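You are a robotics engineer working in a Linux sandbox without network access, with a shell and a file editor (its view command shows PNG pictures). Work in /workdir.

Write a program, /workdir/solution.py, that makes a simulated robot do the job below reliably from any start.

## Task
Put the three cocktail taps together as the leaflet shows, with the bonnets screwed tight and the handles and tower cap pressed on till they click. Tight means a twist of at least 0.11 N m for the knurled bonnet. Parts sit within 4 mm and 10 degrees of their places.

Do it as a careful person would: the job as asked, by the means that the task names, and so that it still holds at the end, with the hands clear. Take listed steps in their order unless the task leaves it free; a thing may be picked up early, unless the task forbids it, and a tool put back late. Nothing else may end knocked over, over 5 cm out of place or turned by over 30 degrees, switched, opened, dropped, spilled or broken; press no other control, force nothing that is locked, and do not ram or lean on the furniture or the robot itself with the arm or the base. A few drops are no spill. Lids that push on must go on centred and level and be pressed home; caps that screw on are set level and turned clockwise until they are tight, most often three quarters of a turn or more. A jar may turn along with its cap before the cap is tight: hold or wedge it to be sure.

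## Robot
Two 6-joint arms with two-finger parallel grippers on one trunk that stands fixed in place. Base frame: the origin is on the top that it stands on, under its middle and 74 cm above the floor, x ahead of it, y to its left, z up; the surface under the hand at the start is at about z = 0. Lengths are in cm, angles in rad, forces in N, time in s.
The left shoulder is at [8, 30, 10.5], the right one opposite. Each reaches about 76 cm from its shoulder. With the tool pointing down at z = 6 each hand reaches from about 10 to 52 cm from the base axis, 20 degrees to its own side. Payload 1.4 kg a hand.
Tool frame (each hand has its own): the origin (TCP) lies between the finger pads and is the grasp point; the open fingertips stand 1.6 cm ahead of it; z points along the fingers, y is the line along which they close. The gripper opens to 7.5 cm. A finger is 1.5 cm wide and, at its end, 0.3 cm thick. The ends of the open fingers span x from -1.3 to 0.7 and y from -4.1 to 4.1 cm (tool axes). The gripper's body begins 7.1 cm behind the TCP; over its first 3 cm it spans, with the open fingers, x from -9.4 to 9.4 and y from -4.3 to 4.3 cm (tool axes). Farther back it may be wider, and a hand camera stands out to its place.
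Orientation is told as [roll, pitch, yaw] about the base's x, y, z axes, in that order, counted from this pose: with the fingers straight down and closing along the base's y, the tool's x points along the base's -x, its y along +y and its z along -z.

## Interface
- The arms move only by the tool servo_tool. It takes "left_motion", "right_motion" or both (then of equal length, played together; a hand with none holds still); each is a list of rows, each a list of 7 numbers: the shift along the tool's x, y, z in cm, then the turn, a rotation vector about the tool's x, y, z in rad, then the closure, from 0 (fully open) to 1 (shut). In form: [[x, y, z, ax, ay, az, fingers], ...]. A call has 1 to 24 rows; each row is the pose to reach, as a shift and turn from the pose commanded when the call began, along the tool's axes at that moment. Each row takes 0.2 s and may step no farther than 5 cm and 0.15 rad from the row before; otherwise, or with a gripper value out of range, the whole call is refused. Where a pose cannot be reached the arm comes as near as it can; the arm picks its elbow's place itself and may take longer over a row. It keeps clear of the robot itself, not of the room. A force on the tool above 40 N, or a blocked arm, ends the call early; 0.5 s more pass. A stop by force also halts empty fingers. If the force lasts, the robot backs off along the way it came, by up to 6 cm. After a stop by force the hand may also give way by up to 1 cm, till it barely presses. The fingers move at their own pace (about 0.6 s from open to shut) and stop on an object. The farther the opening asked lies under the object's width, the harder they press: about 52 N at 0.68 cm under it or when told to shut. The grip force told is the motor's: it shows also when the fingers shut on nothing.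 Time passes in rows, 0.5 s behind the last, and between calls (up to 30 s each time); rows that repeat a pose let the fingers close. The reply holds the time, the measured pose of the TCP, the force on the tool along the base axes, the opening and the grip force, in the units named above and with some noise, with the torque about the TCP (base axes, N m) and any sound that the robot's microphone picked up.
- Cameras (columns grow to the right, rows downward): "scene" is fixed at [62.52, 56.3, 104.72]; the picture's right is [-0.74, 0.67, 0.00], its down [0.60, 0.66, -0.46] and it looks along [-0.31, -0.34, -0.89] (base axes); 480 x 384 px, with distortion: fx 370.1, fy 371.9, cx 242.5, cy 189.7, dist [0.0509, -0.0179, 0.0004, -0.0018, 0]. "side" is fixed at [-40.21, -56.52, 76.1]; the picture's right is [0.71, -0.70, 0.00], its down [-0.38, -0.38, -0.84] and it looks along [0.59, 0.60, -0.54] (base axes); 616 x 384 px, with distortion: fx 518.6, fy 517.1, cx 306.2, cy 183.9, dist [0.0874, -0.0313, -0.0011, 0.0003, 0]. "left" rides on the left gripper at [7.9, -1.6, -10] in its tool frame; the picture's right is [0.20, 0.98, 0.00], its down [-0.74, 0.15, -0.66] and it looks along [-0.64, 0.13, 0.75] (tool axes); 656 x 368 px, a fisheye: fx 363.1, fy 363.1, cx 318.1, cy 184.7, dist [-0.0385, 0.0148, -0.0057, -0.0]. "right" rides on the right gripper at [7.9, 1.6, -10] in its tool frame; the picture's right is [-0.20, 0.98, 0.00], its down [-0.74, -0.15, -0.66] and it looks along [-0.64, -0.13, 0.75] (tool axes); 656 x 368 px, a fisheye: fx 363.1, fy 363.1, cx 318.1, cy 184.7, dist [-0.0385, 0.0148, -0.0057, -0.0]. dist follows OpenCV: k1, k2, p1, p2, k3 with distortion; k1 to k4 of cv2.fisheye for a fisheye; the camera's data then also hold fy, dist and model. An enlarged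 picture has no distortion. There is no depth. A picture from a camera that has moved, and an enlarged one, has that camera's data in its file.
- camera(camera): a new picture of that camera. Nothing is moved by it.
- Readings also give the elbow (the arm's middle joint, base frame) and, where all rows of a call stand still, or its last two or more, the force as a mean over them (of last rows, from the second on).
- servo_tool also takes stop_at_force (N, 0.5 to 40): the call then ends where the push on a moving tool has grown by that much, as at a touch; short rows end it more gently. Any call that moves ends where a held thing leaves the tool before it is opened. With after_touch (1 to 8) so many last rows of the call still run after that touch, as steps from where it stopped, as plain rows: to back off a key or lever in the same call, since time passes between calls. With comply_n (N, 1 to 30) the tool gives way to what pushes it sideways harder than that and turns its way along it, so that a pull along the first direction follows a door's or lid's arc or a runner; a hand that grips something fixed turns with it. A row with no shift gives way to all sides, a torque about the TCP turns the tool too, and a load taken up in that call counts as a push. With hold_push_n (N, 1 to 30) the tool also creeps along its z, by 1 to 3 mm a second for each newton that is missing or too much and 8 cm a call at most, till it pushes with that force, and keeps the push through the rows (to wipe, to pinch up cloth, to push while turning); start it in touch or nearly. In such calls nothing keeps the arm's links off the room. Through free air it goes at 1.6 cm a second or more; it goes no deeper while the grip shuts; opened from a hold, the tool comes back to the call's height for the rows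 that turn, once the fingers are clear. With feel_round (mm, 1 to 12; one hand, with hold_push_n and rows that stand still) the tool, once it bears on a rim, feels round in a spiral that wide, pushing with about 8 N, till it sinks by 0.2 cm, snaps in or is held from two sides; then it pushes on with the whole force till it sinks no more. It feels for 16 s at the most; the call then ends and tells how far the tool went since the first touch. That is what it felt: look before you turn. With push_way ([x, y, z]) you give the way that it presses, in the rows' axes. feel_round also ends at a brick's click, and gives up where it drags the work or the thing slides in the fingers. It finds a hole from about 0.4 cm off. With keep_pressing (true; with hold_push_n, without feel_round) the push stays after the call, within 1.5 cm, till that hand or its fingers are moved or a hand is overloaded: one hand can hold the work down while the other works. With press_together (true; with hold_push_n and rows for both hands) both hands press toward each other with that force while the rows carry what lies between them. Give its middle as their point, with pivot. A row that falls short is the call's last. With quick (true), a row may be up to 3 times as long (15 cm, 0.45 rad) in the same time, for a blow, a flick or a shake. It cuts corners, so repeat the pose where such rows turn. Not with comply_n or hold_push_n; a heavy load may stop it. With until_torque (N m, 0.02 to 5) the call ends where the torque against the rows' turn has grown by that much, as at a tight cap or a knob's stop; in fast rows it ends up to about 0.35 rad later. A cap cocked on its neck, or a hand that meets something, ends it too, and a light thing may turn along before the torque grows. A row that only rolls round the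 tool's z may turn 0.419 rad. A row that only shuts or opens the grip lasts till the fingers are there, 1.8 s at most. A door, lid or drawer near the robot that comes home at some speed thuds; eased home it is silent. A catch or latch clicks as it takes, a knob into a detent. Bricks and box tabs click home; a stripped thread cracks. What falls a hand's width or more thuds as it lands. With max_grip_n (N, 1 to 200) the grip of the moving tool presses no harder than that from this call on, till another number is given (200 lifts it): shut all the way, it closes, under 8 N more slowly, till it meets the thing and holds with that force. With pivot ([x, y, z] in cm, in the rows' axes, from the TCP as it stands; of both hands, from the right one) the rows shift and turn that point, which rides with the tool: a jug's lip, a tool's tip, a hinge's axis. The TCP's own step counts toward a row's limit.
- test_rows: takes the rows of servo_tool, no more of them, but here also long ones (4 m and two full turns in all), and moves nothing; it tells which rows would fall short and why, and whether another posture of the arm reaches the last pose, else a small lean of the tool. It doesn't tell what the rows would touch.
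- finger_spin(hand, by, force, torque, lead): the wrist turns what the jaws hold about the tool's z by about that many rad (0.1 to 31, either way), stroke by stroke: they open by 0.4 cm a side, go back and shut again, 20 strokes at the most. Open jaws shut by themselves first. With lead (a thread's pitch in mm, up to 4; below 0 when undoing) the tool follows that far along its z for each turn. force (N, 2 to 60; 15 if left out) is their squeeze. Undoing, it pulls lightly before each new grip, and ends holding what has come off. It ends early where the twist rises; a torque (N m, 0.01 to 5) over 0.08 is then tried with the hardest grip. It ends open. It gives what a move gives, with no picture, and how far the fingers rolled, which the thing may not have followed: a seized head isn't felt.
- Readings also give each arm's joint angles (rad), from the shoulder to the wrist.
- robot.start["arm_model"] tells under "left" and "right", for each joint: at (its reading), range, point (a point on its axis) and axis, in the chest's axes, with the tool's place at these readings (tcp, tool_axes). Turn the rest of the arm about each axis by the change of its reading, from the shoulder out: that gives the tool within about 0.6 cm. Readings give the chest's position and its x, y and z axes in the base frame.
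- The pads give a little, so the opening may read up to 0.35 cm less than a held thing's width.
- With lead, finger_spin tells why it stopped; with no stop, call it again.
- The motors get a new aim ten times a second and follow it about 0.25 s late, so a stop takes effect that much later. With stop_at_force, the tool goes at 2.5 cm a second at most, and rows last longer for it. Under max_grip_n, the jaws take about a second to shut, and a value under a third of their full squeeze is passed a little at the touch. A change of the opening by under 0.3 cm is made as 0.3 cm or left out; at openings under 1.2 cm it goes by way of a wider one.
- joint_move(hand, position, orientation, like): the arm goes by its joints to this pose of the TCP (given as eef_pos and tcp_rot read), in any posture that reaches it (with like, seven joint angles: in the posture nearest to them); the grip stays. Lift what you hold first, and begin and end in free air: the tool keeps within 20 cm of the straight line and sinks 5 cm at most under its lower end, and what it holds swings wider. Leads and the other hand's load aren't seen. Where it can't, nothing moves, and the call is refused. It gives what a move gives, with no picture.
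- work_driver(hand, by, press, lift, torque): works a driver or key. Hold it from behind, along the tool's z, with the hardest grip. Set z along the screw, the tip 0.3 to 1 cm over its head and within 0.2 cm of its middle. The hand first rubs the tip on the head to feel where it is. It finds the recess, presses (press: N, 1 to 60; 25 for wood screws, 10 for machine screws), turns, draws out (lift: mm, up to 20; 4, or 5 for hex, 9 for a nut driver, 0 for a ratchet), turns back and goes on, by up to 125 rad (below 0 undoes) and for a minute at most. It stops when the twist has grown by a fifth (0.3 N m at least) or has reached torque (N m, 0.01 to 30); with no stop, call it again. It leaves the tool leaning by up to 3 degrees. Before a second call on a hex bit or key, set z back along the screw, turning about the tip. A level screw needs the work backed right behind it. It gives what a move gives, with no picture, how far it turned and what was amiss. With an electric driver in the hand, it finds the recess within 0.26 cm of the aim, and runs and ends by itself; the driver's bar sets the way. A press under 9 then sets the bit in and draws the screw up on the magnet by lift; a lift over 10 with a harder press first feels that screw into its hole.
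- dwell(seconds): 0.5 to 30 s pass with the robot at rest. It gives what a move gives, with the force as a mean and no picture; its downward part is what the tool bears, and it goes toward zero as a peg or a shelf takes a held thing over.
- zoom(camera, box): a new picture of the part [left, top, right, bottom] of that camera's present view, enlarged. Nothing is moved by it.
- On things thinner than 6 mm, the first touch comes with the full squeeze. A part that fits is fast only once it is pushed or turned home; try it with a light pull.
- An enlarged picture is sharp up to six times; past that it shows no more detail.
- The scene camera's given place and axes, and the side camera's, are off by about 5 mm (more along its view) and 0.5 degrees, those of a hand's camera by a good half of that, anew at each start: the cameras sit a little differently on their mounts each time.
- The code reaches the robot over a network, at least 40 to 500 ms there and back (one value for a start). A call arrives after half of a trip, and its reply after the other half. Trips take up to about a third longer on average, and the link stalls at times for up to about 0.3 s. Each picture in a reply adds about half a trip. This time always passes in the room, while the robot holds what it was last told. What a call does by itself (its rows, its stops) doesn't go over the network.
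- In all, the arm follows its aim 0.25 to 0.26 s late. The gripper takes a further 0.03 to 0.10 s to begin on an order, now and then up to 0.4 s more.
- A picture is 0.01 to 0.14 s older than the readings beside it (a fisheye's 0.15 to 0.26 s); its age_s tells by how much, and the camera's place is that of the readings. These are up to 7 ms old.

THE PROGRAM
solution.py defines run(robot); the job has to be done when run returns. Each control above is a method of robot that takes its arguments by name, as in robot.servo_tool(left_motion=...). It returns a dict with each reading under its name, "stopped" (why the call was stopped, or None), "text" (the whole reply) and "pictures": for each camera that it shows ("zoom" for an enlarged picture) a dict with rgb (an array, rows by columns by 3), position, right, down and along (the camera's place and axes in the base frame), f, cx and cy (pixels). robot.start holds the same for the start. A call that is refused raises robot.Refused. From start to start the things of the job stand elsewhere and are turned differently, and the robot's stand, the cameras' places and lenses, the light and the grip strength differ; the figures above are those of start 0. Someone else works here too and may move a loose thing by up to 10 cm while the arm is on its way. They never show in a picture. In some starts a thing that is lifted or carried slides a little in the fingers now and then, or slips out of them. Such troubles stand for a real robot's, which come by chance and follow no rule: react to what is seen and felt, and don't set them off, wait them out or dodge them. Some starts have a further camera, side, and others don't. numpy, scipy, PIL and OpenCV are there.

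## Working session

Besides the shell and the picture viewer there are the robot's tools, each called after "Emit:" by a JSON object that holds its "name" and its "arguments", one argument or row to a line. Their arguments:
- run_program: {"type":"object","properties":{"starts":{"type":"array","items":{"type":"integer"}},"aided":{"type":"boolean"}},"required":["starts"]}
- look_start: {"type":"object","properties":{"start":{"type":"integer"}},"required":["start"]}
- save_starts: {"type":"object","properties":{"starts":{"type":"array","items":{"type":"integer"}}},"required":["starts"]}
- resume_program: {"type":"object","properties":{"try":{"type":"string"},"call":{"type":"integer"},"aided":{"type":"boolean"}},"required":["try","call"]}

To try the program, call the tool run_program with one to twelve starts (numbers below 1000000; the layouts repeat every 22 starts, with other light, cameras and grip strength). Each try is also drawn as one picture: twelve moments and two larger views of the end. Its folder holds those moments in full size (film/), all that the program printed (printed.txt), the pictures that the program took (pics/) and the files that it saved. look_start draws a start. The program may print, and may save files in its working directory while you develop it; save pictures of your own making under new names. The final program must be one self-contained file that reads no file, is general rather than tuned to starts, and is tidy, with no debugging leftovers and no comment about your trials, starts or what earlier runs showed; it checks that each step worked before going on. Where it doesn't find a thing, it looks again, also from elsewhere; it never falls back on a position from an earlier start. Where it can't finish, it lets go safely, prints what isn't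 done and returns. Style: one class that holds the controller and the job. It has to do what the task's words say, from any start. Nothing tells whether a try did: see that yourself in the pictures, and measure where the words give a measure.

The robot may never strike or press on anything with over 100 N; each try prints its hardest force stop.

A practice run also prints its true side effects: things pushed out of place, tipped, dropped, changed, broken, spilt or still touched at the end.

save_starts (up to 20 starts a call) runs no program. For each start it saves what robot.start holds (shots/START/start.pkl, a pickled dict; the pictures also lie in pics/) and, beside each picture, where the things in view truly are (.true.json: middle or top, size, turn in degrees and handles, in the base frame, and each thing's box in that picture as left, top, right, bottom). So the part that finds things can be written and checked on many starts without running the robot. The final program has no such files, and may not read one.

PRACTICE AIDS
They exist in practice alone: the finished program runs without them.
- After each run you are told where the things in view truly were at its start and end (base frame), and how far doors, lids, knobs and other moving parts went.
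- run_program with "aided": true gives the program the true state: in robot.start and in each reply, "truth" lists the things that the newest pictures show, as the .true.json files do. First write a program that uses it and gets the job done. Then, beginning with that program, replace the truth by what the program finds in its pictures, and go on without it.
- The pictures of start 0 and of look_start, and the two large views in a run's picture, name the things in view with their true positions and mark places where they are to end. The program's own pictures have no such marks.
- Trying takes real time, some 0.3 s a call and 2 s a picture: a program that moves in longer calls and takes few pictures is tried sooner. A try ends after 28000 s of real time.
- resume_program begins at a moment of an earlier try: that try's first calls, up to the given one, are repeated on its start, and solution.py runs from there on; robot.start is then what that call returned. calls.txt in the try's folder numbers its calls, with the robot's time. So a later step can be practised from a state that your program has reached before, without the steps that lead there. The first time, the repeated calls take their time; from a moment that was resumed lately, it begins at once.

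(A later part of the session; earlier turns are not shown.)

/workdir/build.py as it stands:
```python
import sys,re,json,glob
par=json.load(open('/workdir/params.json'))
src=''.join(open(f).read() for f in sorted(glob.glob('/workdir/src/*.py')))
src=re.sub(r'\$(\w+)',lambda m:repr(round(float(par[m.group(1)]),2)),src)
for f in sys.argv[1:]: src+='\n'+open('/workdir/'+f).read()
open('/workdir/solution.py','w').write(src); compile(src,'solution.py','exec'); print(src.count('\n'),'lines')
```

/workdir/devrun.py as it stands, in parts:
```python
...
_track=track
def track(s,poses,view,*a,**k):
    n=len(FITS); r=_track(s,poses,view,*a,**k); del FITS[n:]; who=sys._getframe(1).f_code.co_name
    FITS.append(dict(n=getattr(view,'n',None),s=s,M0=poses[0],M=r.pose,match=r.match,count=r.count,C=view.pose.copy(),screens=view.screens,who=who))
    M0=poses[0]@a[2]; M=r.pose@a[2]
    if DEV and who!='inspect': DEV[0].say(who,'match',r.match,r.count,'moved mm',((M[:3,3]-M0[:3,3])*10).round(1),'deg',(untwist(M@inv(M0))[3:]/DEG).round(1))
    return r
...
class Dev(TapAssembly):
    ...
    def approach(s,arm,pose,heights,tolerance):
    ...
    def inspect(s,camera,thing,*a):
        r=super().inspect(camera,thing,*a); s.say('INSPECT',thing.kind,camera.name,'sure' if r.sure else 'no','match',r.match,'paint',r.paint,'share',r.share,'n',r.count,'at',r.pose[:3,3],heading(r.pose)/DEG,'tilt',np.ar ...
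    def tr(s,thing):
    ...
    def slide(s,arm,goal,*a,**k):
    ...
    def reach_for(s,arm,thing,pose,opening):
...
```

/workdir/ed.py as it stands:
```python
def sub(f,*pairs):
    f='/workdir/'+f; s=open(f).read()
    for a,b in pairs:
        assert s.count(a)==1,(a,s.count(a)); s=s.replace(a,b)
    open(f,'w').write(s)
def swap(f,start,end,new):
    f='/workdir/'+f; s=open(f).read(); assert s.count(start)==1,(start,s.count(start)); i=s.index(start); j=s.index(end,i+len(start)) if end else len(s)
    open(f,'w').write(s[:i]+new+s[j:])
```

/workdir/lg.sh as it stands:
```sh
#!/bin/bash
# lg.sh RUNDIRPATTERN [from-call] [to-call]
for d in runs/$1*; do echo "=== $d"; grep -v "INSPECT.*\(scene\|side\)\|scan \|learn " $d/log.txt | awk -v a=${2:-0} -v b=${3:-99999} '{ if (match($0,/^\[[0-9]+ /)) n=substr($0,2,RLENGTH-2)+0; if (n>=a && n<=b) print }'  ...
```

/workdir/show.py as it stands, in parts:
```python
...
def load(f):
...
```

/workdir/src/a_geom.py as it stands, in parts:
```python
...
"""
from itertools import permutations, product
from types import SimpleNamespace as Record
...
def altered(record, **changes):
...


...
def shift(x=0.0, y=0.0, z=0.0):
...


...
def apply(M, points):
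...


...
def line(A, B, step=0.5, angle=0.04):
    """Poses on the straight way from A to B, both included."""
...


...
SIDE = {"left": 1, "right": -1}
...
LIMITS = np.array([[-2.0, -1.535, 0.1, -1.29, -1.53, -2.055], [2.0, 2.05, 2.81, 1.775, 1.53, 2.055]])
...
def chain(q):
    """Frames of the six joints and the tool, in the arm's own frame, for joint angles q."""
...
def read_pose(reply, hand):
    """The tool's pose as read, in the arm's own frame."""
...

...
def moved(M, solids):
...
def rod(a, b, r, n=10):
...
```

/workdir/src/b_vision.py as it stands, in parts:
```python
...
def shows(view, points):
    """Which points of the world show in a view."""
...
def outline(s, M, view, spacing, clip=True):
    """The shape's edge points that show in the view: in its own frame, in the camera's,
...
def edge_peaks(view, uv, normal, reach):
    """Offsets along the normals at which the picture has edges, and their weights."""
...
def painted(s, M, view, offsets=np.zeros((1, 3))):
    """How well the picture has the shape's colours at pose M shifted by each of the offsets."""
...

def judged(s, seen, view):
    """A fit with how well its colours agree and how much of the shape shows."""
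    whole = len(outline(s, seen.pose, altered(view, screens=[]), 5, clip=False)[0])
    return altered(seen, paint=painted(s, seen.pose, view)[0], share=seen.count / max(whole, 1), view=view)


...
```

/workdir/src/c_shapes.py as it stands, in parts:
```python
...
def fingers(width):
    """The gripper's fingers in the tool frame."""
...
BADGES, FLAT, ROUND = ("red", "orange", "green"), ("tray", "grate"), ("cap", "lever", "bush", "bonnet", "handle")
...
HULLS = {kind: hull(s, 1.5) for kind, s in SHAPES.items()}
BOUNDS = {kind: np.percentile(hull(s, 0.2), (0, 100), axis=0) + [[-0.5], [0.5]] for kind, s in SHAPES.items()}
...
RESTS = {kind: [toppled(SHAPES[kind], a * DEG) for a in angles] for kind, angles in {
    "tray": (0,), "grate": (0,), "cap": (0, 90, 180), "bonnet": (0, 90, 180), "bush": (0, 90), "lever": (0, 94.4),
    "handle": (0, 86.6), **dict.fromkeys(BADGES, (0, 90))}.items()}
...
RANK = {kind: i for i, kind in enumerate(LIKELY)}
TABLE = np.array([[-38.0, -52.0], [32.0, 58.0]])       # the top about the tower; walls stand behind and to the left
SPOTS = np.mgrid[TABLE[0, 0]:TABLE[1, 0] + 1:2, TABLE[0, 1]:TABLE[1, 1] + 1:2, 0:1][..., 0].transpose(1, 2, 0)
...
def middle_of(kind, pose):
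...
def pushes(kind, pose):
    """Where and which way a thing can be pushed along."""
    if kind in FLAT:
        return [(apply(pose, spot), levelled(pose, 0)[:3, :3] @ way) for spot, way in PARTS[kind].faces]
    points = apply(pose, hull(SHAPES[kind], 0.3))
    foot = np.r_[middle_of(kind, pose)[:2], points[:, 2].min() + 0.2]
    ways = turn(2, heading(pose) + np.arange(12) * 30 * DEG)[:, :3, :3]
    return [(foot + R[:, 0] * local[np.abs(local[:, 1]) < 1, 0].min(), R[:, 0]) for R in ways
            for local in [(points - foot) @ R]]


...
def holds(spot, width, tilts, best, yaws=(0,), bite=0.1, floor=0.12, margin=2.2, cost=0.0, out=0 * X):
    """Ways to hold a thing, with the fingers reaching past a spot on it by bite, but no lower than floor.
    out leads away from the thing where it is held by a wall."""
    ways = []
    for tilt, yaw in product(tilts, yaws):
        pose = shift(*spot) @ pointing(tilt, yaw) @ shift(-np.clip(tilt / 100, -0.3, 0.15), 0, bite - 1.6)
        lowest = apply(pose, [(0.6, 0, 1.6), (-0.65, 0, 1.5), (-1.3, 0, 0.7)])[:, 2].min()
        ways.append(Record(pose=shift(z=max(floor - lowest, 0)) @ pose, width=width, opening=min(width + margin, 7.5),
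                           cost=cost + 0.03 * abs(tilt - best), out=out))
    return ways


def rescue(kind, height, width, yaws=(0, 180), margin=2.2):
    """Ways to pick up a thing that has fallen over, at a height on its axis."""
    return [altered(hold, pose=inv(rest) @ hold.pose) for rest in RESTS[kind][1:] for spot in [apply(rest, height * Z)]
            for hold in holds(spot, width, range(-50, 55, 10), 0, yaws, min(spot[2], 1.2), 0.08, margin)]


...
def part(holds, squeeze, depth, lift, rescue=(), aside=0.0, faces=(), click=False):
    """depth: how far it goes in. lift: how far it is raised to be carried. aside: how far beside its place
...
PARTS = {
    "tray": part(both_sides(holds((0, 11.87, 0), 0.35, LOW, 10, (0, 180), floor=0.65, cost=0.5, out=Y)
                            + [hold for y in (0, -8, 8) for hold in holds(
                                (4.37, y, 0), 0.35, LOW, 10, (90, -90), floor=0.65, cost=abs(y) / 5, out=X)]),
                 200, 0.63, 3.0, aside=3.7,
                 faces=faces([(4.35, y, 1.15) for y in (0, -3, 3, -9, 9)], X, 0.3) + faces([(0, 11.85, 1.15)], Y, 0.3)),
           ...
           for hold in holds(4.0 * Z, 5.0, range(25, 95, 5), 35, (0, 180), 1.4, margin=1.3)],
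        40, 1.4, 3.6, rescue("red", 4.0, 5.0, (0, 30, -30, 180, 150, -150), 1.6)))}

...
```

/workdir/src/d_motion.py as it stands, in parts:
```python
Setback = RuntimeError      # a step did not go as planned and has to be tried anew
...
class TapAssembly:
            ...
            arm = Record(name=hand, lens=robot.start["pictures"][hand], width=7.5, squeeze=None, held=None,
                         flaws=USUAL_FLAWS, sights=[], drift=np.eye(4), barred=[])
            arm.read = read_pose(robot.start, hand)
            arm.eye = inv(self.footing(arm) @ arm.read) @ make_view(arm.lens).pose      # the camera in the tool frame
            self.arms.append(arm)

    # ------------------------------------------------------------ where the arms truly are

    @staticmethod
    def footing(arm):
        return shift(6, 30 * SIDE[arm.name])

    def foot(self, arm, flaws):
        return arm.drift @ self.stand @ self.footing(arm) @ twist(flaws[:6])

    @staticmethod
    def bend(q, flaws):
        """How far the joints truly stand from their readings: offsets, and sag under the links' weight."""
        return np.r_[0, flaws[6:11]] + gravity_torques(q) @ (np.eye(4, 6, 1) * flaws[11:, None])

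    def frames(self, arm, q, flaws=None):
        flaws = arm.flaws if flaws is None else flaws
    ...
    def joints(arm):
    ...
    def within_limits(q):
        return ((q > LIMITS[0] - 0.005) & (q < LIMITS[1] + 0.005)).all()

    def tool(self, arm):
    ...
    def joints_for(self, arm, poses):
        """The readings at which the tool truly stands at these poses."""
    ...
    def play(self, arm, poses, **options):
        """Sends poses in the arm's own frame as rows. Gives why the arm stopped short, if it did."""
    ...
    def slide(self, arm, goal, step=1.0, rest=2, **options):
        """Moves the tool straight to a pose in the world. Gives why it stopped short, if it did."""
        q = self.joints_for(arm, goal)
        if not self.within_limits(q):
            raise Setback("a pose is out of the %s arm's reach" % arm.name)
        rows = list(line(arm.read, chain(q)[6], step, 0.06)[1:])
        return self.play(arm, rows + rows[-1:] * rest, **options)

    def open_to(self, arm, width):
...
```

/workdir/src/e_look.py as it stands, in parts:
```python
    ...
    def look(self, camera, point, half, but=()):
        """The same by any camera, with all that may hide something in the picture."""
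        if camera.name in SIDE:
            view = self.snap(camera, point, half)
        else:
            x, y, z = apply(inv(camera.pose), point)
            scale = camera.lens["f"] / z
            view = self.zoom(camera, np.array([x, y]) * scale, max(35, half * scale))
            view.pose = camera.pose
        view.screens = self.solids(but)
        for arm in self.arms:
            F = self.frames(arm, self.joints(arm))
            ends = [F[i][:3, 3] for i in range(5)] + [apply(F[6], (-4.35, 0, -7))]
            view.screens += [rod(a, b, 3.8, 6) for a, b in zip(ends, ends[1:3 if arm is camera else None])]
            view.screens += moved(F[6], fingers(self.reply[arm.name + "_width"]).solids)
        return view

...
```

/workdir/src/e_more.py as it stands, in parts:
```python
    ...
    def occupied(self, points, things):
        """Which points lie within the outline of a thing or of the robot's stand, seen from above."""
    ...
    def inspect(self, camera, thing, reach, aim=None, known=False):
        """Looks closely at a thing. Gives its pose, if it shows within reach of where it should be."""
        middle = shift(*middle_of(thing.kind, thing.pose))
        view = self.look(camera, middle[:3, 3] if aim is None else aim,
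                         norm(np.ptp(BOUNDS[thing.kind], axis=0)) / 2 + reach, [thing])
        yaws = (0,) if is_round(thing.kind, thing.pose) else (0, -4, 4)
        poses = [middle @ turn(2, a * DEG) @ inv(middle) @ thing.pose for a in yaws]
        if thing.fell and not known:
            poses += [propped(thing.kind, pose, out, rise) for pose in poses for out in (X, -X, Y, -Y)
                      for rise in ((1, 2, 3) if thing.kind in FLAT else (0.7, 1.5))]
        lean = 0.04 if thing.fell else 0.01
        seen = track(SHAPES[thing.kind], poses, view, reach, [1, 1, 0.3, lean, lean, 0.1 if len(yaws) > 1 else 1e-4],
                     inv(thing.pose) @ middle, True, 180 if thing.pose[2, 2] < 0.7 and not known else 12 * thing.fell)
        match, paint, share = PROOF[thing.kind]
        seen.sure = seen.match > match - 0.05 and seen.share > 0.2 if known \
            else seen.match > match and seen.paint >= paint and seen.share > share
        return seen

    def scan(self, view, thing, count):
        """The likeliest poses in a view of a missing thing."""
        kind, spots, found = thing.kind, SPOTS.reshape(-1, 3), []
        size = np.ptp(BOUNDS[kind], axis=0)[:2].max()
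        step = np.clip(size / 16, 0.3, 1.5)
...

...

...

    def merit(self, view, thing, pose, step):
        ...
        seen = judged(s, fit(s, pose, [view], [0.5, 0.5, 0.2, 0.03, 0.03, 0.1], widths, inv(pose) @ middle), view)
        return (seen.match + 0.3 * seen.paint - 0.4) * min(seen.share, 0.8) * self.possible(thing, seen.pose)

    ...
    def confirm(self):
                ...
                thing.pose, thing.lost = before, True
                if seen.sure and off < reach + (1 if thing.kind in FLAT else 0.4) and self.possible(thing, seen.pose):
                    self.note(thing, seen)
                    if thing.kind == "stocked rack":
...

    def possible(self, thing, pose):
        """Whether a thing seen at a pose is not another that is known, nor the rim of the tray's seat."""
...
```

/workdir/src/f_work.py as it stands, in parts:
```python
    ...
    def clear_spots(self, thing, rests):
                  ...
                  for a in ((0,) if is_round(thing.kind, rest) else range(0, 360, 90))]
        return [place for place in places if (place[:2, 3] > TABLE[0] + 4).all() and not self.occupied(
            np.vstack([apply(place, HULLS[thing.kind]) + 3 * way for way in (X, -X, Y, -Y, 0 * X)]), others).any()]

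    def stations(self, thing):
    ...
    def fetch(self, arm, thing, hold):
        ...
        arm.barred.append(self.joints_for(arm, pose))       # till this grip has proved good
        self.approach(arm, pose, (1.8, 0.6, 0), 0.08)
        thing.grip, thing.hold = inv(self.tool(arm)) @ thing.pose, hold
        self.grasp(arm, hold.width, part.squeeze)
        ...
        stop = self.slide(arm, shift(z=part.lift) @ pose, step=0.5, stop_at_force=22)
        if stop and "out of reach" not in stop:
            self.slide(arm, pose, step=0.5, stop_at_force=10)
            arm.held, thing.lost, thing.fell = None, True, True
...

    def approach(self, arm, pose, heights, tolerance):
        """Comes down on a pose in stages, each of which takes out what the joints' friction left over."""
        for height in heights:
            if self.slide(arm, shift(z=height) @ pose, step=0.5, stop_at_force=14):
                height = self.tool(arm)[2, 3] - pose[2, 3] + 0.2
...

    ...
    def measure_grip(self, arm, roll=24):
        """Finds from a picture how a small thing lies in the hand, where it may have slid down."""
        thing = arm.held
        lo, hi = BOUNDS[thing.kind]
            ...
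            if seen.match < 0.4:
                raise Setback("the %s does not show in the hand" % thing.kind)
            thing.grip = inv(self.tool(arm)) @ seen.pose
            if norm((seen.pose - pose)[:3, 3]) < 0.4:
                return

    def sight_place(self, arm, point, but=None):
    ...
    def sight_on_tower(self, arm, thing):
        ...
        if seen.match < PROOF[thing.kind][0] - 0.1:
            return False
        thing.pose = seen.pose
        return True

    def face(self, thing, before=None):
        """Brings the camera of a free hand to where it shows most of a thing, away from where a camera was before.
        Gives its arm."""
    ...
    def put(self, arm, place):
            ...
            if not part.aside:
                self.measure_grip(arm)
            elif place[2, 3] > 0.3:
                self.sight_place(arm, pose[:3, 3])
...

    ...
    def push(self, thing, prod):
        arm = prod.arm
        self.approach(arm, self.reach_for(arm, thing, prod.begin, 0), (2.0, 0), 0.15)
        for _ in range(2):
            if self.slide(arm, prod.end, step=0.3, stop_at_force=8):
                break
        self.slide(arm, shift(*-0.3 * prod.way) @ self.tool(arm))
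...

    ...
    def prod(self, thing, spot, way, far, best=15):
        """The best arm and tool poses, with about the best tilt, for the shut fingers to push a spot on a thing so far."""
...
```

```bash
cd /workdir && W=200 ./lg.sh 040_start92 580 700 | grep -v "INSPECT.* no \|SCAN\|checkpoint" | cut -c1-170 | head -60; cat show.py
```

```text
=== runs/040_start92
[580 1455s] lifted off mm [0. 0. 0.] deg [-0. -0. 0.] F [-3.2, 4.3, -1.9] T [0.01, -0.04, -0.01] w 4.84 36.0
[580 1455s] carry green 30 35 top 23.04 tilt 0.54 cpu 0.7
[581 1457s] DROP green 4 [-1.09 -18.38 15.19]
[582 1461s] SETBACK the green slipped out of the fingers true [41.0, -7.8, 1.1] [-0.2, 2.4] -20.0 103
[583 1462s] SETBACK a pose is out of the left arm's reach true [41.0, -7.8, 1.1] [-0.2, 2.4] -20.0 103
[583 1462s] FIND green
[588 1474s] INSPECT green right sure match 0.77 paint 1.0 share 0.99 n 182 at [0.43 -21.55 1.85] 69.22 tilt 102.69
[590 1495s] INSPECT green right sure match 0.77 paint 1.0 share 1.0 n 328 at [0.44 -21.44 1.94] 69.01 tilt 103.13
[590 1495s] FOUND green 37 [41.02 -8.03 1.2 ] tilt 103.13 true [41.0, -7.8, 1.1] [-0.2, 2.4] -20.0 103
[590 1495s] fetch green right tilt 100.0 w 5.0 [0. 0. 0.]
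[593 1502s] INSPECT green right sure match 0.8 paint 1.0 share 1.0 n 300 at [0.36 -21.45 1.89] 69.3 tilt 103.26
[596 1509s] approach off mm [0.3 -0.2 0. ] deg [-0. -0. 0.4] F [1.0, 0.7, 0.7] T [-0.04, 0.01, -0.06] w 6.5 0.0
[598 1514s] > {'stop_at_force': 22} ['stopped in row 9 (right hand): the held thing left the tool; the commanded pose is now the measured one']
[598 1514s] SETBACK the green slipped out of the fingers true [41.2, -7.7, 1.1] [-0.2, 2.4] -19.0 103
[599 1516s] SETBACK a pose is out of the right arm's reach true [41.2, -7.7, 1.1] [-0.2, 2.4] -19.0 103
[599 1516s] FIND green
[603 1524s] INSPECT green right sure match 0.8 paint 1.0 share 0.94 n 167 at [0.76 -21.44 1.7 ] 70.65 tilt 101.4
[605 1542s] INSPECT green right sure match 0.79 paint 1.0 share 0.99 n 305 at [0.69 -21.29 1.95] 70.05 tilt 103.18
[605 1542s] FOUND green 33 [41.21 -7.87 1.21] tilt 103.18 true [41.2, -7.7, 1.1] [-0.2, 2.4] -19.0 103
[605 1542s] fetch green left tilt 80.0 w 5.0 [0. 0. 0.]
[610 1557s] INSPECT green left sure match 0.72 paint 1.0 share 1.0 n 238 at [0.91 -21.12 1.63] 70.38 tilt 102.87
[615 1566s] approach off mm [0. 0.4 -1.3] deg [0.1 -0.2 0.1] F [1.8, -1.5, -0.7] T [0.01, 0.0, 0.01] w 6.61 0.0
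[616 1569s] SETBACK the fingers closed on 0.0 cm, not on 5.0 cm true [42.9, -8.4, 1.3] [-0.3, 2.8] -11.0 105
[618 1573s] FIND green
[623 1585s] INSPECT green right sure match 0.77 paint 1.0 share 0.99 n 176 at [4.31 -22.69 2.2 ] 60.57 tilt 106.7
[625 1603s] INSPECT green right sure match 0.79 paint 1.0 share 0.97 n 315 at [4.36 -22.74 2.49] 59.26 tilt 108.44
[625 1603s] FOUND green 35 [45.38 -9.65 1.47] tilt 108.44 true [45.3, -9.2, 1.4] [-0.3, 3.2] -28.0 108
[625 1603s] fetch green right tilt 110.0 w 5.0 [0. 0. 0.]
[628 1611s] INSPECT green right sure match 0.76 paint 1.0 share 1.0 n 313 at [4.31 -22.59 2.49] 59.62 tilt 108.22
[632 1619s] approach off mm [-0.1 0.2 -1.5] deg [0.1 0. 0.3] F [-0.6, 0.2, -0.2] T [-0.01, 0.04, -0.01] w 6.5 0.1
[634 1624s] lifted off mm [0. 0. 0.] deg [-0. -0. 0.] F [-1.0, -1.0, -1.6] T [0.05, -0.02, -0.01] w 4.85 36.8
[634 1624s] carry green 71 105 top 7.19 tilt 107.92 cpu 2.9
[637 1635s] measure_grip match 0.75 389 moved mm [0.5 1.2 -2.9] deg [-0.4 -0.2 -0.2]
[640 1641s] approach off mm [0.1 0.2 0.3] deg [0. 0. 0.2] F [1.9, 0.1, 3.5] T [0.01, 0.12, 0.0] w 4.85 36.9
[641 1642s] > {'stop_at_force': 8} ['stopped in row 3 (right hand): FORCE']
[641 1642s] low off mm [0.1 0.1 5.1] deg [-0.1 -0.2 0.2] F [-0.5, 0.2, 0.9] T [0.0, 0.04, 0.02] w 4.85 37.3
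[641 1642s] true [32.2, -39.0, 0.4] [0.0, 0.8] -180.0 90
[641 1642s] release off mm [0.1 0.1 2.6] deg [-0.1 -0.2 0.2] F [-0.5, 0.2, 0.9] T [0.0, 0.04, 0.02] w 4.85 37.3
[641 1642s] true [32.2, -39.0, 0.4] [0.0, 0.8] -180.0 90
[643 1646s] FIND green
[647 1651s] INSPECT green right sure match 0.85 paint 0.73 share 0.99 n 184 at [-7.39 -46.83 -0.36] -89.55 tilt 89.22
[649 1664s] INSPECT green right sure match 0.78 paint 1.0 share 0.99 n 319 at [-7.44 -46.62 0.68] -89.43 tilt 89.55
[649 1664s] FOUND green 22 [31.92 -39.38 0.7 ] tilt 89.55 true [32.2, -39.0, 0.4] [0.0, 0.8] -180.0 90
[649 1664s] fetch green right tilt 90.0 w 5.0 [0. 0. 0.]
[652 1669s] INSPECT green right sure match 0.73 paint 1.0 share 1.01 n 278 at [-7.29 -46.8 -0.08] -90.49 tilt 88.43
[657 1679s] approach off mm [-0.1 0.3 1.8] deg [0.3 -0.2 -0. ] F [2.8, -2.5, 19.3] T [0.13, 0.72, 0.04] w 6.74 0.0
[659 1684s] lifted off mm [0. 0. 0.] deg [0. -0. 0.] F [1.1, -0.2, -1.6] T [0.03, -0.04, 0.03] w 4.9 37.3
[659 1684s] carry green 92 128 top 25.76 tilt 87.59 cpu 2.6
[660 1690s] > {} ['heard: thud', 'stopped in row 14 (right hand): the held thing left the tool; the commanded pose is now the measured one']
[660 1690s] SETBACK the green slipped out of the fingers true [63.8, -36.7, 0.6] [0.1, 1.1] 5.0 89
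[660 1690s] SETBACK the green could not be mounted true [63.8, -36.7, 0.6] [0.1, 1.1] 5.0 89
[660 1690s] FAILED green
[663 1697s] STEP lever [-10.03 7.8 17.8 ]
[663 1697s] fetch lever left tilt 25.0 w 0.8 [0. 0. 0.]
[667 1707s] INSPECT lever left sure match 0.65 paint 0.0 share 0.8 n 171 at [-4.61 -23.58 0.28] -52.86 tilt 0.15
[670 1714s] approach off mm [-0.5 0.3 0.4] deg [0.1 0.2 0.2] F [1.9, -2.2, 1.1] T [0.05, 0.05, 0.01] w 2.97 0.0
[672 1718s] lifted off mm [0. 0. 0.] deg [-0. -0. -0.] F [-0.8, 1.6, -1.6] T [-0.05, 0.02, 0.0] w 0.68 46.3
[672 1718s] carry lever 51 67 top 22.87 tilt 12.81 cpu 1.6
[673 1722s] DROP lever 4 [-9.7 -17.95 10.6 ]
import sys
from dev import *
def pics(run):
    L=pickle.load(open(run+'/log.pkl','rb')); zs=[e[0] for e in L['log'] if e[1]=='zoom']
    fs=sorted(glob.glob(run+'/pics/*_zoom.png'),key=lambda f:int(f.split('/')[-1].split('_')[0]))[-len(zs):]
    return L,dict(zip(zs,fs))
def load(f):
    j=json.load(open(f[:-4]+'.json')); j['rgb']=cv2.imread(f)[:,:,::-1]; v=make_view(j); return v
if __name__=='__main__':
    a=sys.argv[1:]; run=lastrun()
    if a and a[0].startswith('r'): run=glob.glob('/workdir/runs/%03d*'%int(a[0][1:]))[0] if '_' not in a[0] else '/workdir/runs/'+a[0][1:]; a=a[1:]
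    cols=3; w=520; raw=False
    while a and a[0][0] in 'cwx':
        if a[0][0]=='c': cols=int(a[0][1:])
        elif a[0][0]=='w': w=int(a[0][1:])
        else: raw=True
        a=a[1:]
    L,P=pics(run); ims=[]; want=[]
    for x in a:
        if '-' in x: lo,hi=map(int,x.split('-')); want+=[n for n in P if lo<=n<=hi]
        else: want.append(int(x))
    for n in (want or P):
        v=load(P[n]); k=w/max(v.size); im=cv2.resize((255*(cv2.imread(P[n])/255)**.75).astype(np.uint8),None,fx=k,fy=k,interpolation=cv2.INTER_AREA if k<1 else cv2.INTER_CUBIC); t=str(n)
        for F in L['fits']:
            if F['n']==n and not raw:
                v.pose=F['C']; v.screens=F['screens']; draw(F['s'],F['M'],v,im,k,spacing=7/k,col=(0,255,0) if F['match']>.6 else (0,0,255)); t+=' %s %.2f'%(F['who'][:7],F['match'])
        cv2.putText(im,t[:60],(4,16),0,.5,(0,255,255),1); ims.append(im)
    tile(ims,'/workdir/view/a.png',cols)
```

```bash
cd /workdir && cat > q1.py <<'E'
from dev import *
L=pickle.load(open('runs/040_start92/log.pkl','rb'))
for e in L['log']:
    if e[0] in (442,443,444,461,462,484,485,596,597,598,615,616,632,633,657,658) :
        r=e[3]; h='left' if 'left_motion' in e[2] else 'right'
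        T=[t for t in r.get('truth',[]) if 'badge' in t['name'] and t['centre'][2]<3]
        M=read_pose(r,h)
        print(e[0],h,r[h+'_eef_pos'],'z',M[:3,2].round(2),'y',M[:3,1].round(2),'w',r[h+'_width'],r[h+'_gripper_force'],r[h+'_wrist_force'],[(t['centre'],t['foot_top_z'],t['tilt']) for t in T])
for h in PARTS['red'].rescue[:11]:
    P=RESTS['red'][1]@h.pose; print(P[:3,3].round(2),P[:3,2].round(2),apply(P,[(0.55,0,1.53),(-.63,0,1.48)]).round(2).tolist())
print(apply(RESTS['red'][1],(0,0,4)))
E
python3 q1.py; python3 show.py r040_start92 c3 w520 439 593 610
```

```text
442 left [37.02, 48.23, 2.37] z [ 0.52  0.07 -0.85] y [-0.08  1.    0.03] w 6.5 0.1 [-1.0, 0.6, 1.1] [([38.6, 47.7, 0.4], [0.0, 0.8], 90)]
443 left [37.04, 48.19, 2.31] z [ 0.52  0.06 -0.85] y [-0.08  1.    0.03] w 4.86 36.6 [-0.4, 0.0, -0.2] [([38.7, 47.6, 0.4], [0.0, 0.8], 90)]
444 left [37.14, 48.23, 4.32] z [ 0.52  0.06 -0.85] y [-0.08  1.    0.03] w 2.65 0.0 [-0.8, -0.6, -1.9] [([38.9, 47.3, 0.4], [0.0, 0.8], 90)]
461 left [37.66, 46.09, 2.12] z [ 0.46 -0.16 -0.87] y [0.39 0.92 0.03] w 6.5 0.1 [2.2, 1.8, 0.2] [([39.4, 45.2, 0.4], [0.0, 0.8], 90)]
462 left [37.71, 46.21, 2.23] z [ 0.46 -0.16 -0.87] y [0.39 0.92 0.03] w 4.82 36.7 [-0.6, -0.2, 0.2] [([39.4, 45.3, 0.4], [0.0, 0.8], 90)]
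484 left [37.22, 49.0, 1.81] z [ 0.25 -0.12 -0.96] y [-0.47 -0.88 -0.01] w 6.5 0.1 [0.0, -0.3, 2.4] [([38.7, 47.6, 0.4], [0.0, 0.8], 90)]
485 left [37.34, 49.07, 1.81] z [ 0.26 -0.12 -0.96] y [-0.47 -0.88 -0.01] w 4.86 36.4 [1.8, 0.9, 1.7] [([38.8, 47.7, 0.4], [0.0, 0.8], 90)]
596 right [41.06, -6.44, 2.65] z [ 0.07 -0.06 -1.  ] y [-0.93  0.35 -0.09] w 6.5 0.0 [1.0, 0.7, 0.7] [([41.0, -7.8, 1.1], [-0.2, 2.4], 103)]
597 right [41.12, -6.41, 2.65] z [ 0.07 -0.06 -1.  ] y [-0.93  0.35 -0.09] w 4.86 36.2 [1.9, 2.3, 1.9] [([41.0, -7.8, 1.1], [-0.2, 2.4], 103)]
598 right [41.12, -6.5, 6.14] z [ 0.08 -0.06 -1.  ] y [-0.93  0.35 -0.09] w 0.0 0.0 [-0.3, 0.1, -0.6] [([41.2, -7.7, 1.1], [-0.2, 2.4], 103)]
615 left [41.08, -7.35, 3.06] z [-0.   -0.41 -0.91] y [ 0.96 -0.25  0.11] w 6.61 0.0 [1.8, -1.5, -0.7] [([41.2, -7.7, 1.1], [-0.2, 2.4], 103)]
616 left [41.27, -7.58, 3.6] z [ 0.01 -0.42 -0.91] y [ 0.96 -0.25  0.13] w 0.0 17.3 [3.0, -2.7, 5.2] [([42.9, -8.4, 1.3], [-0.3, 2.8], 105)]
632 right [45.45, -7.9, 2.84] z [ 0.17 -0.03 -0.98] y [-0.87  0.47 -0.17] w 6.5 0.1 [-0.6, 0.2, -0.2] [([45.3, -9.2, 1.4], [-0.3, 3.2], 108)]
633 right [45.63, -7.81, 3.05] z [ 0.18 -0.03 -0.98] y [-0.86  0.47 -0.17] w 4.85 37.7 [3.6, 1.9, 3.2] [([45.4, -9.3, 1.4], [-0.3, 3.2], 108)]
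657 right [32.19, -40.37, 1.47] z [ 0.01 -0.04 -1.  ] y [ 1.   -0.03  0.01] w 6.74 0.0 [2.8, -2.5, 19.3] [([32.2, -39.0, 0.4], [0.0, 0.8], 90)]
658 right [32.21, -40.35, 1.47] z [ 0.   -0.04 -1.  ] y [ 1.   -0.03  0.  ] w 4.9 37.4 [-3.7, -1.8, 17.3] [([32.3, -39.0, 0.4], [0.0, 0.8], 90)]
[4.8  0.   1.54] [-0.77  0.   -0.64] [[3.27, 0.0, 0.98], [4.07, 0.0, 0.11]]
[4.69 0.4  1.54] [-0.66 -0.38 -0.64] [[3.37, -0.36, 0.98], [4.06, 0.03, 0.11]]
[ 4.69 -0.4   1.54] [-0.66  0.38 -0.64] [[3.37, 0.36, 0.98], [4.06, -0.03, 0.11]]
[3.2  0.   1.54] [ 0.77 -0.   -0.64] [[4.73, -0.0, 0.98], [3.93, 0.0, 0.11]]
[3.31 0.4  1.54] [ 0.66 -0.38 -0.64] [[4.63, -0.36, 0.98], [3.94, 0.03, 0.11]]
[ 3.31 -0.4   1.54] [ 0.66  0.38 -0.64] [[4.63, 0.36, 0.98], [3.94, -0.03, 0.11]]
[4.6  0.   1.65] [-0.64  0.   -0.77] [[3.2, 0.0, 0.83], [4.13, 0.0, 0.11]]
[4.52 0.3  1.65] [-0.56 -0.32 -0.77] [[3.3, -0.4, 0.83], [4.11, 0.07, 0.11]]
[ 4.52 -0.3   1.65] [-0.56  0.32 -0.77] [[3.3, 0.4, 0.83], [4.11, -0.07, 0.11]]
[3.4  0.   1.65] [ 0.64 -0.   -0.77] [[4.8, -0.0, 0.83], [3.87, 0.0, 0.11]]
[3.48 0.3  1.65] [ 0.56 -0.32 -0.77] [[4.7, -0.4, 0.83], [3.89, 0.07, 0.11]]
[4.    0.    0.309]
```

View /workdir/view/a.png

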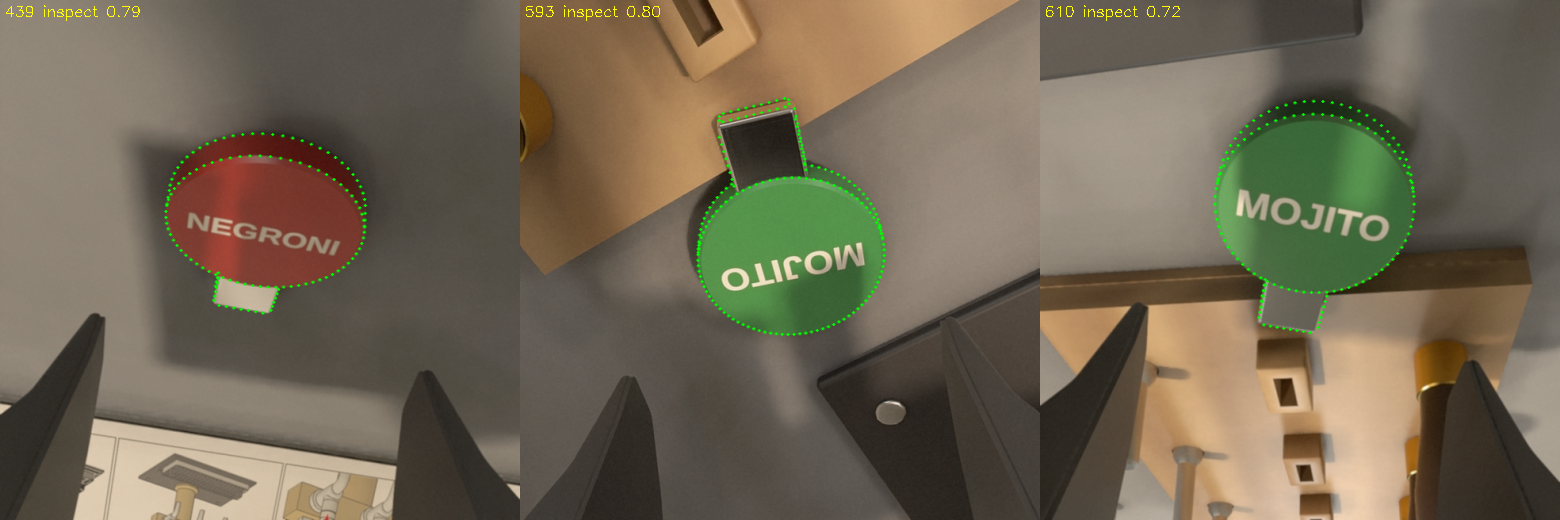

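```bash
cd /workdir && cp -r src old/src_040 && cat > e1.py <<'E'
from ed import sub, swap
swap('src/b_vision.py','def judged(','def track(','''def on_edge(view, uv, normal, width):
    """How surely the picture has an edge through each of the pixels, across its normal."""
    offset, weight = edge_peaks(view, uv, normal, 4)
    total = (weight * np.exp(-0.5 * (offset / width) ** 2)).sum(1)
    return total / (total + 0.15)


def judged(s, seen, view):
    """A fit with how well its colours agree, how much of the shape shows, and the share of its edges
    that are its own: that are found, and do not run on past its ends like those of something longer."""
    whole = len(outline(s, seen.pose, altered(view, screens=[]), 5, clip=False)[0])
    _, Q, uv, normal = outline(s, seen.pose, view, 5)
    own = 0.0
    if len(uv) > 11:
        tangent, past = normal[:, ::-1] * [1, -1], 0.3 * view.f / norm(Q.mean(0))
        along = tangent @ uv.T - (tangent * uv).sum(1, keepdims=True)
        onward = [on_edge(view, uv + tangent * far[:, None], normal, 1.5)
                  for far in (along.max(1) + past, along.min(1) - past)]
        own = (on_edge(view, uv, normal, 0.9) * (1 - np.maximum(*onward))).mean()
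    return altered(seen, paint=painted(s, seen.pose, view)[0], share=seen.count / max(whole, 1), own=own, view=view)


''')
sub('src/c_shapes.py',
 ('TABLE = np.array([[-38.0, -52.0]','TABLE = np.array([[-46.0, -52.0]'),
 ('cost=cost + 0.03 * abs(tilt - best), out=out))','cost=cost + 0.03 * abs(tilt - best), out=out, low=False))'),
 ('''    return [altered(hold, pose=inv(rest) @ hold.pose) for rest in RESTS[kind][1:] for spot in [apply(rest, height * Z)]
''','''    return [altered(hold, pose=inv(rest) @ hold.pose, low=spot[2] < 1)
            for rest in RESTS[kind][1:] for spot in [apply(rest, height * Z)]
'''),
 ('(0, 30, -30, 180, 150, -150), 1.6)','(0, 25, -25, 45, -45, 180, 155, -155, 135, -135), 1.6)'),
 ('points[:, 2].min() + 0.2]','points[:, 2].min() + 0.1]'))
sub('src/d_motion.py',
 ('''        q = self.joints_for(arm, goal)
        if not self.within_limits(q):
            raise Setback("a pose is out of the %s arm's reach" % arm.name)
        rows = list(line(arm.read, chain(q)[6], step, 0.06)[1:])
        return self.play(arm, rows + rows[-1:] * rest, **options)
''','''        way = self.joints_for(arm, line(self.tool(arm), goal, 0.2))[1:]
        reached = list(takewhile(self.within_limits, way))
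        rows = list(line(arm.read, chain(reached[-1])[6], step, 0.06)[1:]) if reached else [arm.read]
        return self.play(arm, rows + rows[-1:] * rest, **options) or "out of reach" * (len(reached) < len(way))
'''))
sub('src/a_geom.py',('import permutations, product','import permutations, product, takewhile'))
sub('src/e_look.py',
 ('''            view.screens += moved(F[6], fingers(self.reply[arm.name + "_width"]).solids)
''','''            bracket = [rod((0, 0, -12), (10.5, -1.8 * SIDE[arm.name], -11), 2.5, 6)] * (arm is not camera)
            view.screens += moved(F[6], fingers(self.reply[arm.name + "_width"]).solids + bracket)
'''))
sub('src/e_more.py',
 ('''                      for rise in ((1, 2, 3) if thing.kind in FLAT else (0.7, 1.5))]''',
  '''                      for rise in ((1, 2, 3) if thing.kind in FLAT else (0.7, 1.5)) if rise < size / 4]'''),
 ('''        middle = shift(*middle_of(thing.kind, thing.pose))
        view = self.look(camera, middle[:3, 3] if aim is None else aim,
                         norm(np.ptp(BOUNDS[thing.kind], axis=0)) / 2 + reach, [thing])
''','''        middle, size = shift(*middle_of(thing.kind, thing.pose)), np.ptp(BOUNDS[thing.kind], axis=0).max()
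        view = self.look(camera, middle[:3, 3] if aim is None else aim,
                         norm(np.ptp(BOUNDS[thing.kind], axis=0)) / 2 + reach, [thing])
'''),
 ('''            else seen.match > match and seen.paint >= paint and seen.share > share
''','''            else seen.match > match and seen.paint >= paint and seen.share > share and self.stands_out(thing, seen)
'''),
 ('''    def scan(self''','''    @staticmethod
    def stands_out(thing, seen):
        """Whether a small fallen thing shows by edges of its own, not by those of what it lies on."""
        return not thing.fell or thing.kind in FLAT or seen.own > 0.36

    def scan(self'''),
 ('''        return (seen.match + 0.3 * seen.paint - 0.4) * min''','''        edges_found = seen.match if thing.kind in FLAT else seen.match / 2 + seen.own * 0.6
        return (edges_found + 0.3 * seen.paint - 0.4) * min'''),
 ('''                if seen.sure and off < reach + (1 if thing.kind in FLAT else 0.4) and self.possible(thing, seen.pose):
''','''                if seen.sure and off < reach + (1 if thing.kind in FLAT else 0.4) and self.possible(thing, seen.pose) \\
                        and self.stands_out(thing, seen):
'''))
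sub('src/f_work.py',
 ('''        return [place for place in places if (place[:2, 3] > TABLE[0] + 4).all() and not self.occupied(
            np.vstack([apply(place, HULLS[thing.kind]) + 3 * way for way in (X, -X, Y, -Y, 0 * X)]), others).any()]
''','''        around = [np.vstack([apply(place, HULLS[thing.kind]) + 3 * way for way in (X, -X, Y, -Y, 0 * X)])
                  for place in places]
        return [place for place, points in zip(places, around)
                if (points[:, :2] > TABLE[0] + 3).all() and not self.occupied(points, others).any()]
'''),
 ('''        self.approach(arm, pose, (1.8, 0.6, 0), 0.08)
''','''        self.approach(arm, pose, (1.8, 0.6) if hold.low else (1.8, 0.6, 0), 0.08)
        if hold.low and self.slide(arm, shift(z=-0.6) @ pose, step=0.2, stop_at_force=8):
            self.slide(arm, shift(z=0.1) @ self.tool(arm))
'''),
 ('''        if stop and "out of reach" not in stop:
''','''        if stop and ("out of reach" not in stop or (self.tool(arm) - pose)[2, 3] < part.lift - 1.6):
'''),
 ('''        """Finds from a picture how a small thing lies in the hand, where it may have slid down."""''',
  '''        """Finds from a picture how a small thing lies in the hand, where it may have slid down.
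        Gives whether it shows."""'''),
 ('''                raise Setback("the %s does not show in the hand" % thing.kind)
            thing.grip = inv(self.tool(arm)) @ seen.pose
            if norm((seen.pose - pose)[:3, 3]) < 0.4:
                return
''','''                return False
            thing.grip = inv(self.tool(arm)) @ seen.pose
            if norm((seen.pose - pose)[:3, 3]) < 0.4:
                break
        return True
'''),
 ('''            self.measure_grip(arm)
            self.slide(arm, shift(z=depth + 0.8)''','''            if not self.measure_grip(arm):
                raise Setback("the %s does not show in the hand" % thing.kind)
            self.slide(arm, shift(z=depth + 0.8)'''),
 ('''        self.approach(arm, self.reach_for(arm, thing, prod.begin, 0), (2.0, 0), 0.15)
        for _ in range(2):
            if self.slide(arm, prod.end, step=0.3, stop_at_force=8):
''','''        begin = self.reach_for(arm, thing, prod.begin, 0)
        self.approach(arm, begin, (2.0, 0), 0.15)
        for _ in range(2):
            if self.slide(arm, shift(*(prod.end - prod.begin)[:3, 3]) @ begin, step=0.3, stop_at_force=8):
'''))
sub('devrun.py',("'share',r.share,'n'","'share',r.share,'own',r.own,'n'"))
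E
python3 e1.py && python3 build.py && cat study3.py st4.py && ls runs | tail -12; ls shots
```

```text
2098 lines
from dev import *
import dev
def world(run):
    T=load_class(); d=T.__new__(T); f=min(glob.glob('/workdir/runs/'+run+'/state_*.pkl'),key=lambda f:int(f.split('_')[-1][:-4])); vars(d).update(pickle.load(open(f,'rb')))
    for t in d.things: t.tumbled=getattr(t,'tumbled',False)
    for a in d.arms: a.barred=[]; a.read=chain(d.parking(a))[6]; a.drift=np.eye(4)
    d.room=[np.array([[-1.0, 0, 0, -TABLE[1][0]]]), np.array([[0, -1.0, 0, -TABLE[1][1]]])] + moved(d.stand, [cone(4.5, 0, 4.5, 10), rod((0, 0, 7), (-25, 0, 66), 3)] + [S for y in (30, -30) for S in moved(shift(6, y), [cone(4, 0, 6.5, 16), block((-3.6, -10, 0), (3.6, 10, 0.2))])])
    d.reply={'left_width':7.5,'right_width':7.5,'t':0}
    return d
def name(m):
    k=m.thing.kind; h=m.hold
    return '%s%d%s%s(%.1f)'%(m.arm.name[0],round(np.arccos(-h.pose[2,2])/DEG),'R' if k in BADGES and h.width>2 else 'x' if k=='tray' and h.out[0] else '','' if m.final else '>',m.value)
def sim(d,kind,goal,routes=True):
    out=[]; d.piece=None
    for hop in range(6):
        t0=time.time(); m=d.next_move(kind,goal)
        if m.value<-9: out.append('NONE'); break
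        s=name(m); d.piece=t=m.thing; arm=m.arm
        if routes:
            try:
                pose=d.grips(arm,t,t.pose,[m.hold])[1][0]; t.pose=pose@inv(m.hold.pose); arm.width=m.hold.opening
                d.route(arm,d.parking(arm),d.joints_for(arm,shift(z=2)@pose@shift(z=-3)))
                t.grip=inv(m.hold.pose); t.hold=m.hold; arm.held=t
                p2=d.grips(arm,t,m.place,[m.hold],True)[1][0]; L=PARTS[kind].lift
                p=d.route(arm,d.joints_for(arm,shift(z=L)@pose),d.joints_for(arm,shift(z=L)@p2))
                P=d.frames(arm,spaced(p,3))[6]@t.grip; tl=np.arccos(np.clip(P[:,:3,2]@P[-1,:3,2],-1,1).min())/DEG
                if tl>25: s+='~%d'%tl
            except dev.Setback as e: s+='!ROUTE'
            arm.held=None; arm.width=7.5
        if time.time()-t0>12: s+='[%ds]'%(time.time()-t0)
        out.append(s); t.pose=m.place
        if m.final: break
    t=d.piece or next((t for t in d.things if t.kind==kind and not t.done and not t.lost),None)
    if t: t.pose=goal; t.done=t.placed=True
    if t and kind=='bonnet':
        try: a,h,p=d.choose_stroke(t); out.append('s%s%d'%(a.name[0],len(p)))
        except dev.Setback: out.append('sNONE')
        t.pose=shift(z=-.5)@goal
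    if t and PARTS[kind].click:
        p=d.prod(t,apply(t.pose,Z*(BOUNDS[kind][1,2]-.5)),-Z,0,75 if kind=='handle' else 20); out.append('p%.1f'%p.value)
    d.piece=None
    return kind[:3]+':'+','.join(out)
if __name__=='__main__':
    for run in sys.argv[1:]:
        d=world(run); row=[]; t0=time.time()
        for step in STEPS:
            for kind,goal in (d.best_order(step) if len(step)>1 else step): row.append(sim(d,kind,goal))
        print(run,round(time.time()-t0),*row,flush=True)
from study3 import *
import copy
rng=np.random.default_rng(int(sys.argv[1]))
want=sys.argv[3].split(',')
d=world(sys.argv[2])
for step in STEPS:
    for kind,goal in step:
        m=d.next_move(kind,goal)
        if m.value<-9: continue
        t=m.thing; p0=t.pose.copy()
        if kind in want:
          want.remove(kind)
          for rest in RESTS[kind]:
            for n in range(6):
              for _ in range(100):
                u=rng.uniform(-.1,1.1); p=p0[:3,3]*(1-u)+goal[:3,3]*u+rng.normal(size=3)*5; p[2]=0
                t.pose=shift(*p)@turn(2,rng.uniform(0,6.28))@rest; t.lost=True; t.fell=True
                f=d.floors(apply(t.pose,HULLS[kind]),t)
                if np.isfinite(f).all() and np.ptp(f)<.1:
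                    t.pose=shift(z=f[0])@t.pose; t.lost=False
                    if distance(apply(t.pose,HULLS[kind])+.1*Z,d.solids([t])).min()>0: break
              t.tumbled=True; d.piece=t; out=[]; P=t.pose.copy(); t0=time.time()
              for hop in range(4):
                m=d.next_move(kind,goal)
                if m.value<-9:
                    holds=PARTS[kind].holds+PARTS[kind].rescue
                    out.append('NONE take %.1f'%max(d.grips(a,t,t.pose,holds)[0].max() for a in d.arms)); break
                out.append(name(m)); t.pose=m.place
                if m.final: break
              print(kind,'up %.1f'%P[2,2],P[:3,3].round(0),round(heading(P)/DEG),out,round(time.time()-t0),flush=True); d.piece=None
        t.pose=goal; t.done=t.placed=True; t.lost=t.fell=False
035_start58
036_start47
036_start67
036_start68
036_start79
037_start76
037_start79
038_start76
039_start88
039_start92
040_start88
040_start92
0
1
10
11
12
13
14
15
16
17
18
19
2
22
25
3
31
4
5
6
7
8
9
```

```bash
cd /workdir && cat > e1.py <<'E'
from ed import sub, swap
sub('src/a_geom.py',('import permutations, product, takewhile','import permutations, product'))
sub('src/d_motion.py',
 ('''        reached = list(takewhile(self.within_limits, way))
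        rows = list(line(arm.read, chain(reached[-1])[6], step, 0.06)[1:]) if reached else [arm.read]
        return self.play(arm, rows + rows[-1:] * rest, **options) or "out of reach" * (len(reached) < len(way))
''','''        end = next(filter(self.within_limits, way[::-1]), self.joints(arm))
        rows = list(line(arm.read, chain(end)[6], step, 0.06)[1:])
        return self.play(arm, rows + rows[-1:] * rest, **options) or "out of reach" * (not self.within_limits(way[-1]))
'''),
 ('''        return ((q > LIMITS[0] - 0.005) & (q < LIMITS[1] + 0.005)).all()''','''        return bool(((q > LIMITS[0] - 0.005) & (q < LIMITS[1] + 0.005)).all())'''))
sub('src/e_more.py',('if rise < size / 4]','if rise < size / 4.5]'))
sub('src/f_work.py',
 ('''        for height in heights:
            if self.slide(''','''        if not self.within_limits(self.joints_for(arm, shift(z=heights[-1]) @ pose)):
            arm.barred.append(self.joints(arm))
            raise Setback("a pose is out of the %s arm's reach" % arm.name)
        for height in heights:
            if self.slide('''))
E
python3 e1.py && python3 build.py && ls shots/9 shots/9/pics shots/16/pics; python3 - <<'E'
import json
for S in (9,16):
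    T={}
    import glob
    for f in glob.glob(f'/workdir/shots/{S}/pics/*.true.json'):
        j=json.load(open(f))
        for t in j['things']: T[(t['name'],tuple(t['centre']))]=t
    print(S)
    for t in T.values(): print('  ',t['name'],t['centre'],t['yaw'])
E
```

```text
2101 lines
shots/16/pics:
000_left.json
000_left.png
000_left.true.json
000_right.json
000_right.png
000_right.true.json
000_scene.json
000_scene.png
000_scene.true.json
000_side.json
000_side.png
000_side.true.json

shots/9:
pics
start.pkl

shots/9/pics:
000_left.json
000_left.png
000_left.true.json
000_right.json
000_right.png
000_right.true.json
000_scene.json
000_scene.png
000_scene.true.json
000_side.json
000_side.png
000_side.true.json
9
   drip tray [79.0, 12.0, 1.1] -178.0
   drip grate [78.4, -2.8, 1.6] -163.0
   negroni badge [24.2, -18.6, 4.7] 164.0
   valve lever [32.3, -15.6, 2.8] 164.0
   nylon bush [45.8, 19.6, 0.5] 176.0
   spritz badge [17.4, -16.7, 4.7] 164.0
   valve lever [25.6, -13.6, 2.8] 164.0
   nylon bush [19.5, 6.8, 0.5] -147.0
   mojito badge [30.9, -20.6, 4.7] 164.0
   valve lever [18.9, -11.7, 2.8] 164.0
   nylon bush [26.5, -1.7, 0.5] -144.0
   tower cap [70.6, -17.1, 1.5] 176.0
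   knurled bonnet [21.7, -1.9, 1.1] -154.0
   tap handle [29.4, -25.6, 5.5] 164.0
   knurled bonnet [23.0, 15.6, 1.1] -168.0
   tap handle [22.7, -23.6, 5.5] 164.0
16
   drip tray [78.7, 13.3, 1.1] -154.0
   drip grate [79.1, -5.4, 1.6] 164.0
   negroni badge [24.8, -10.6, 4.7] 179.0
   valve lever [31.9, -5.5, 2.8] 179.0
   nylon bush [34.9, 9.5, 0.5] -148.0
   spritz badge [17.8, -10.5, 4.7] 179.0
   valve lever [24.9, -5.4, 2.8] 179.0
   nylon bush [23.0, 15.2, 0.5] -180.0
   mojito badge [31.8, -10.7, 4.7] 179.0
   valve lever [17.9, -5.3, 2.8] 179.0
   nylon bush [10.9, 3.7, 0.5] -156.0
   tower cap [69.2, -17.3, 1.5] -177.0
   knurled bonnet [39.7, 17.6, 1.1] 177.0
   tap handle [31.8, -15.9, 5.5] 179.0
   knurled bonnet [27.5, 18.4, 1.1] 174.0
   tap handle [24.8, -15.8, 5.5] 179.0
```

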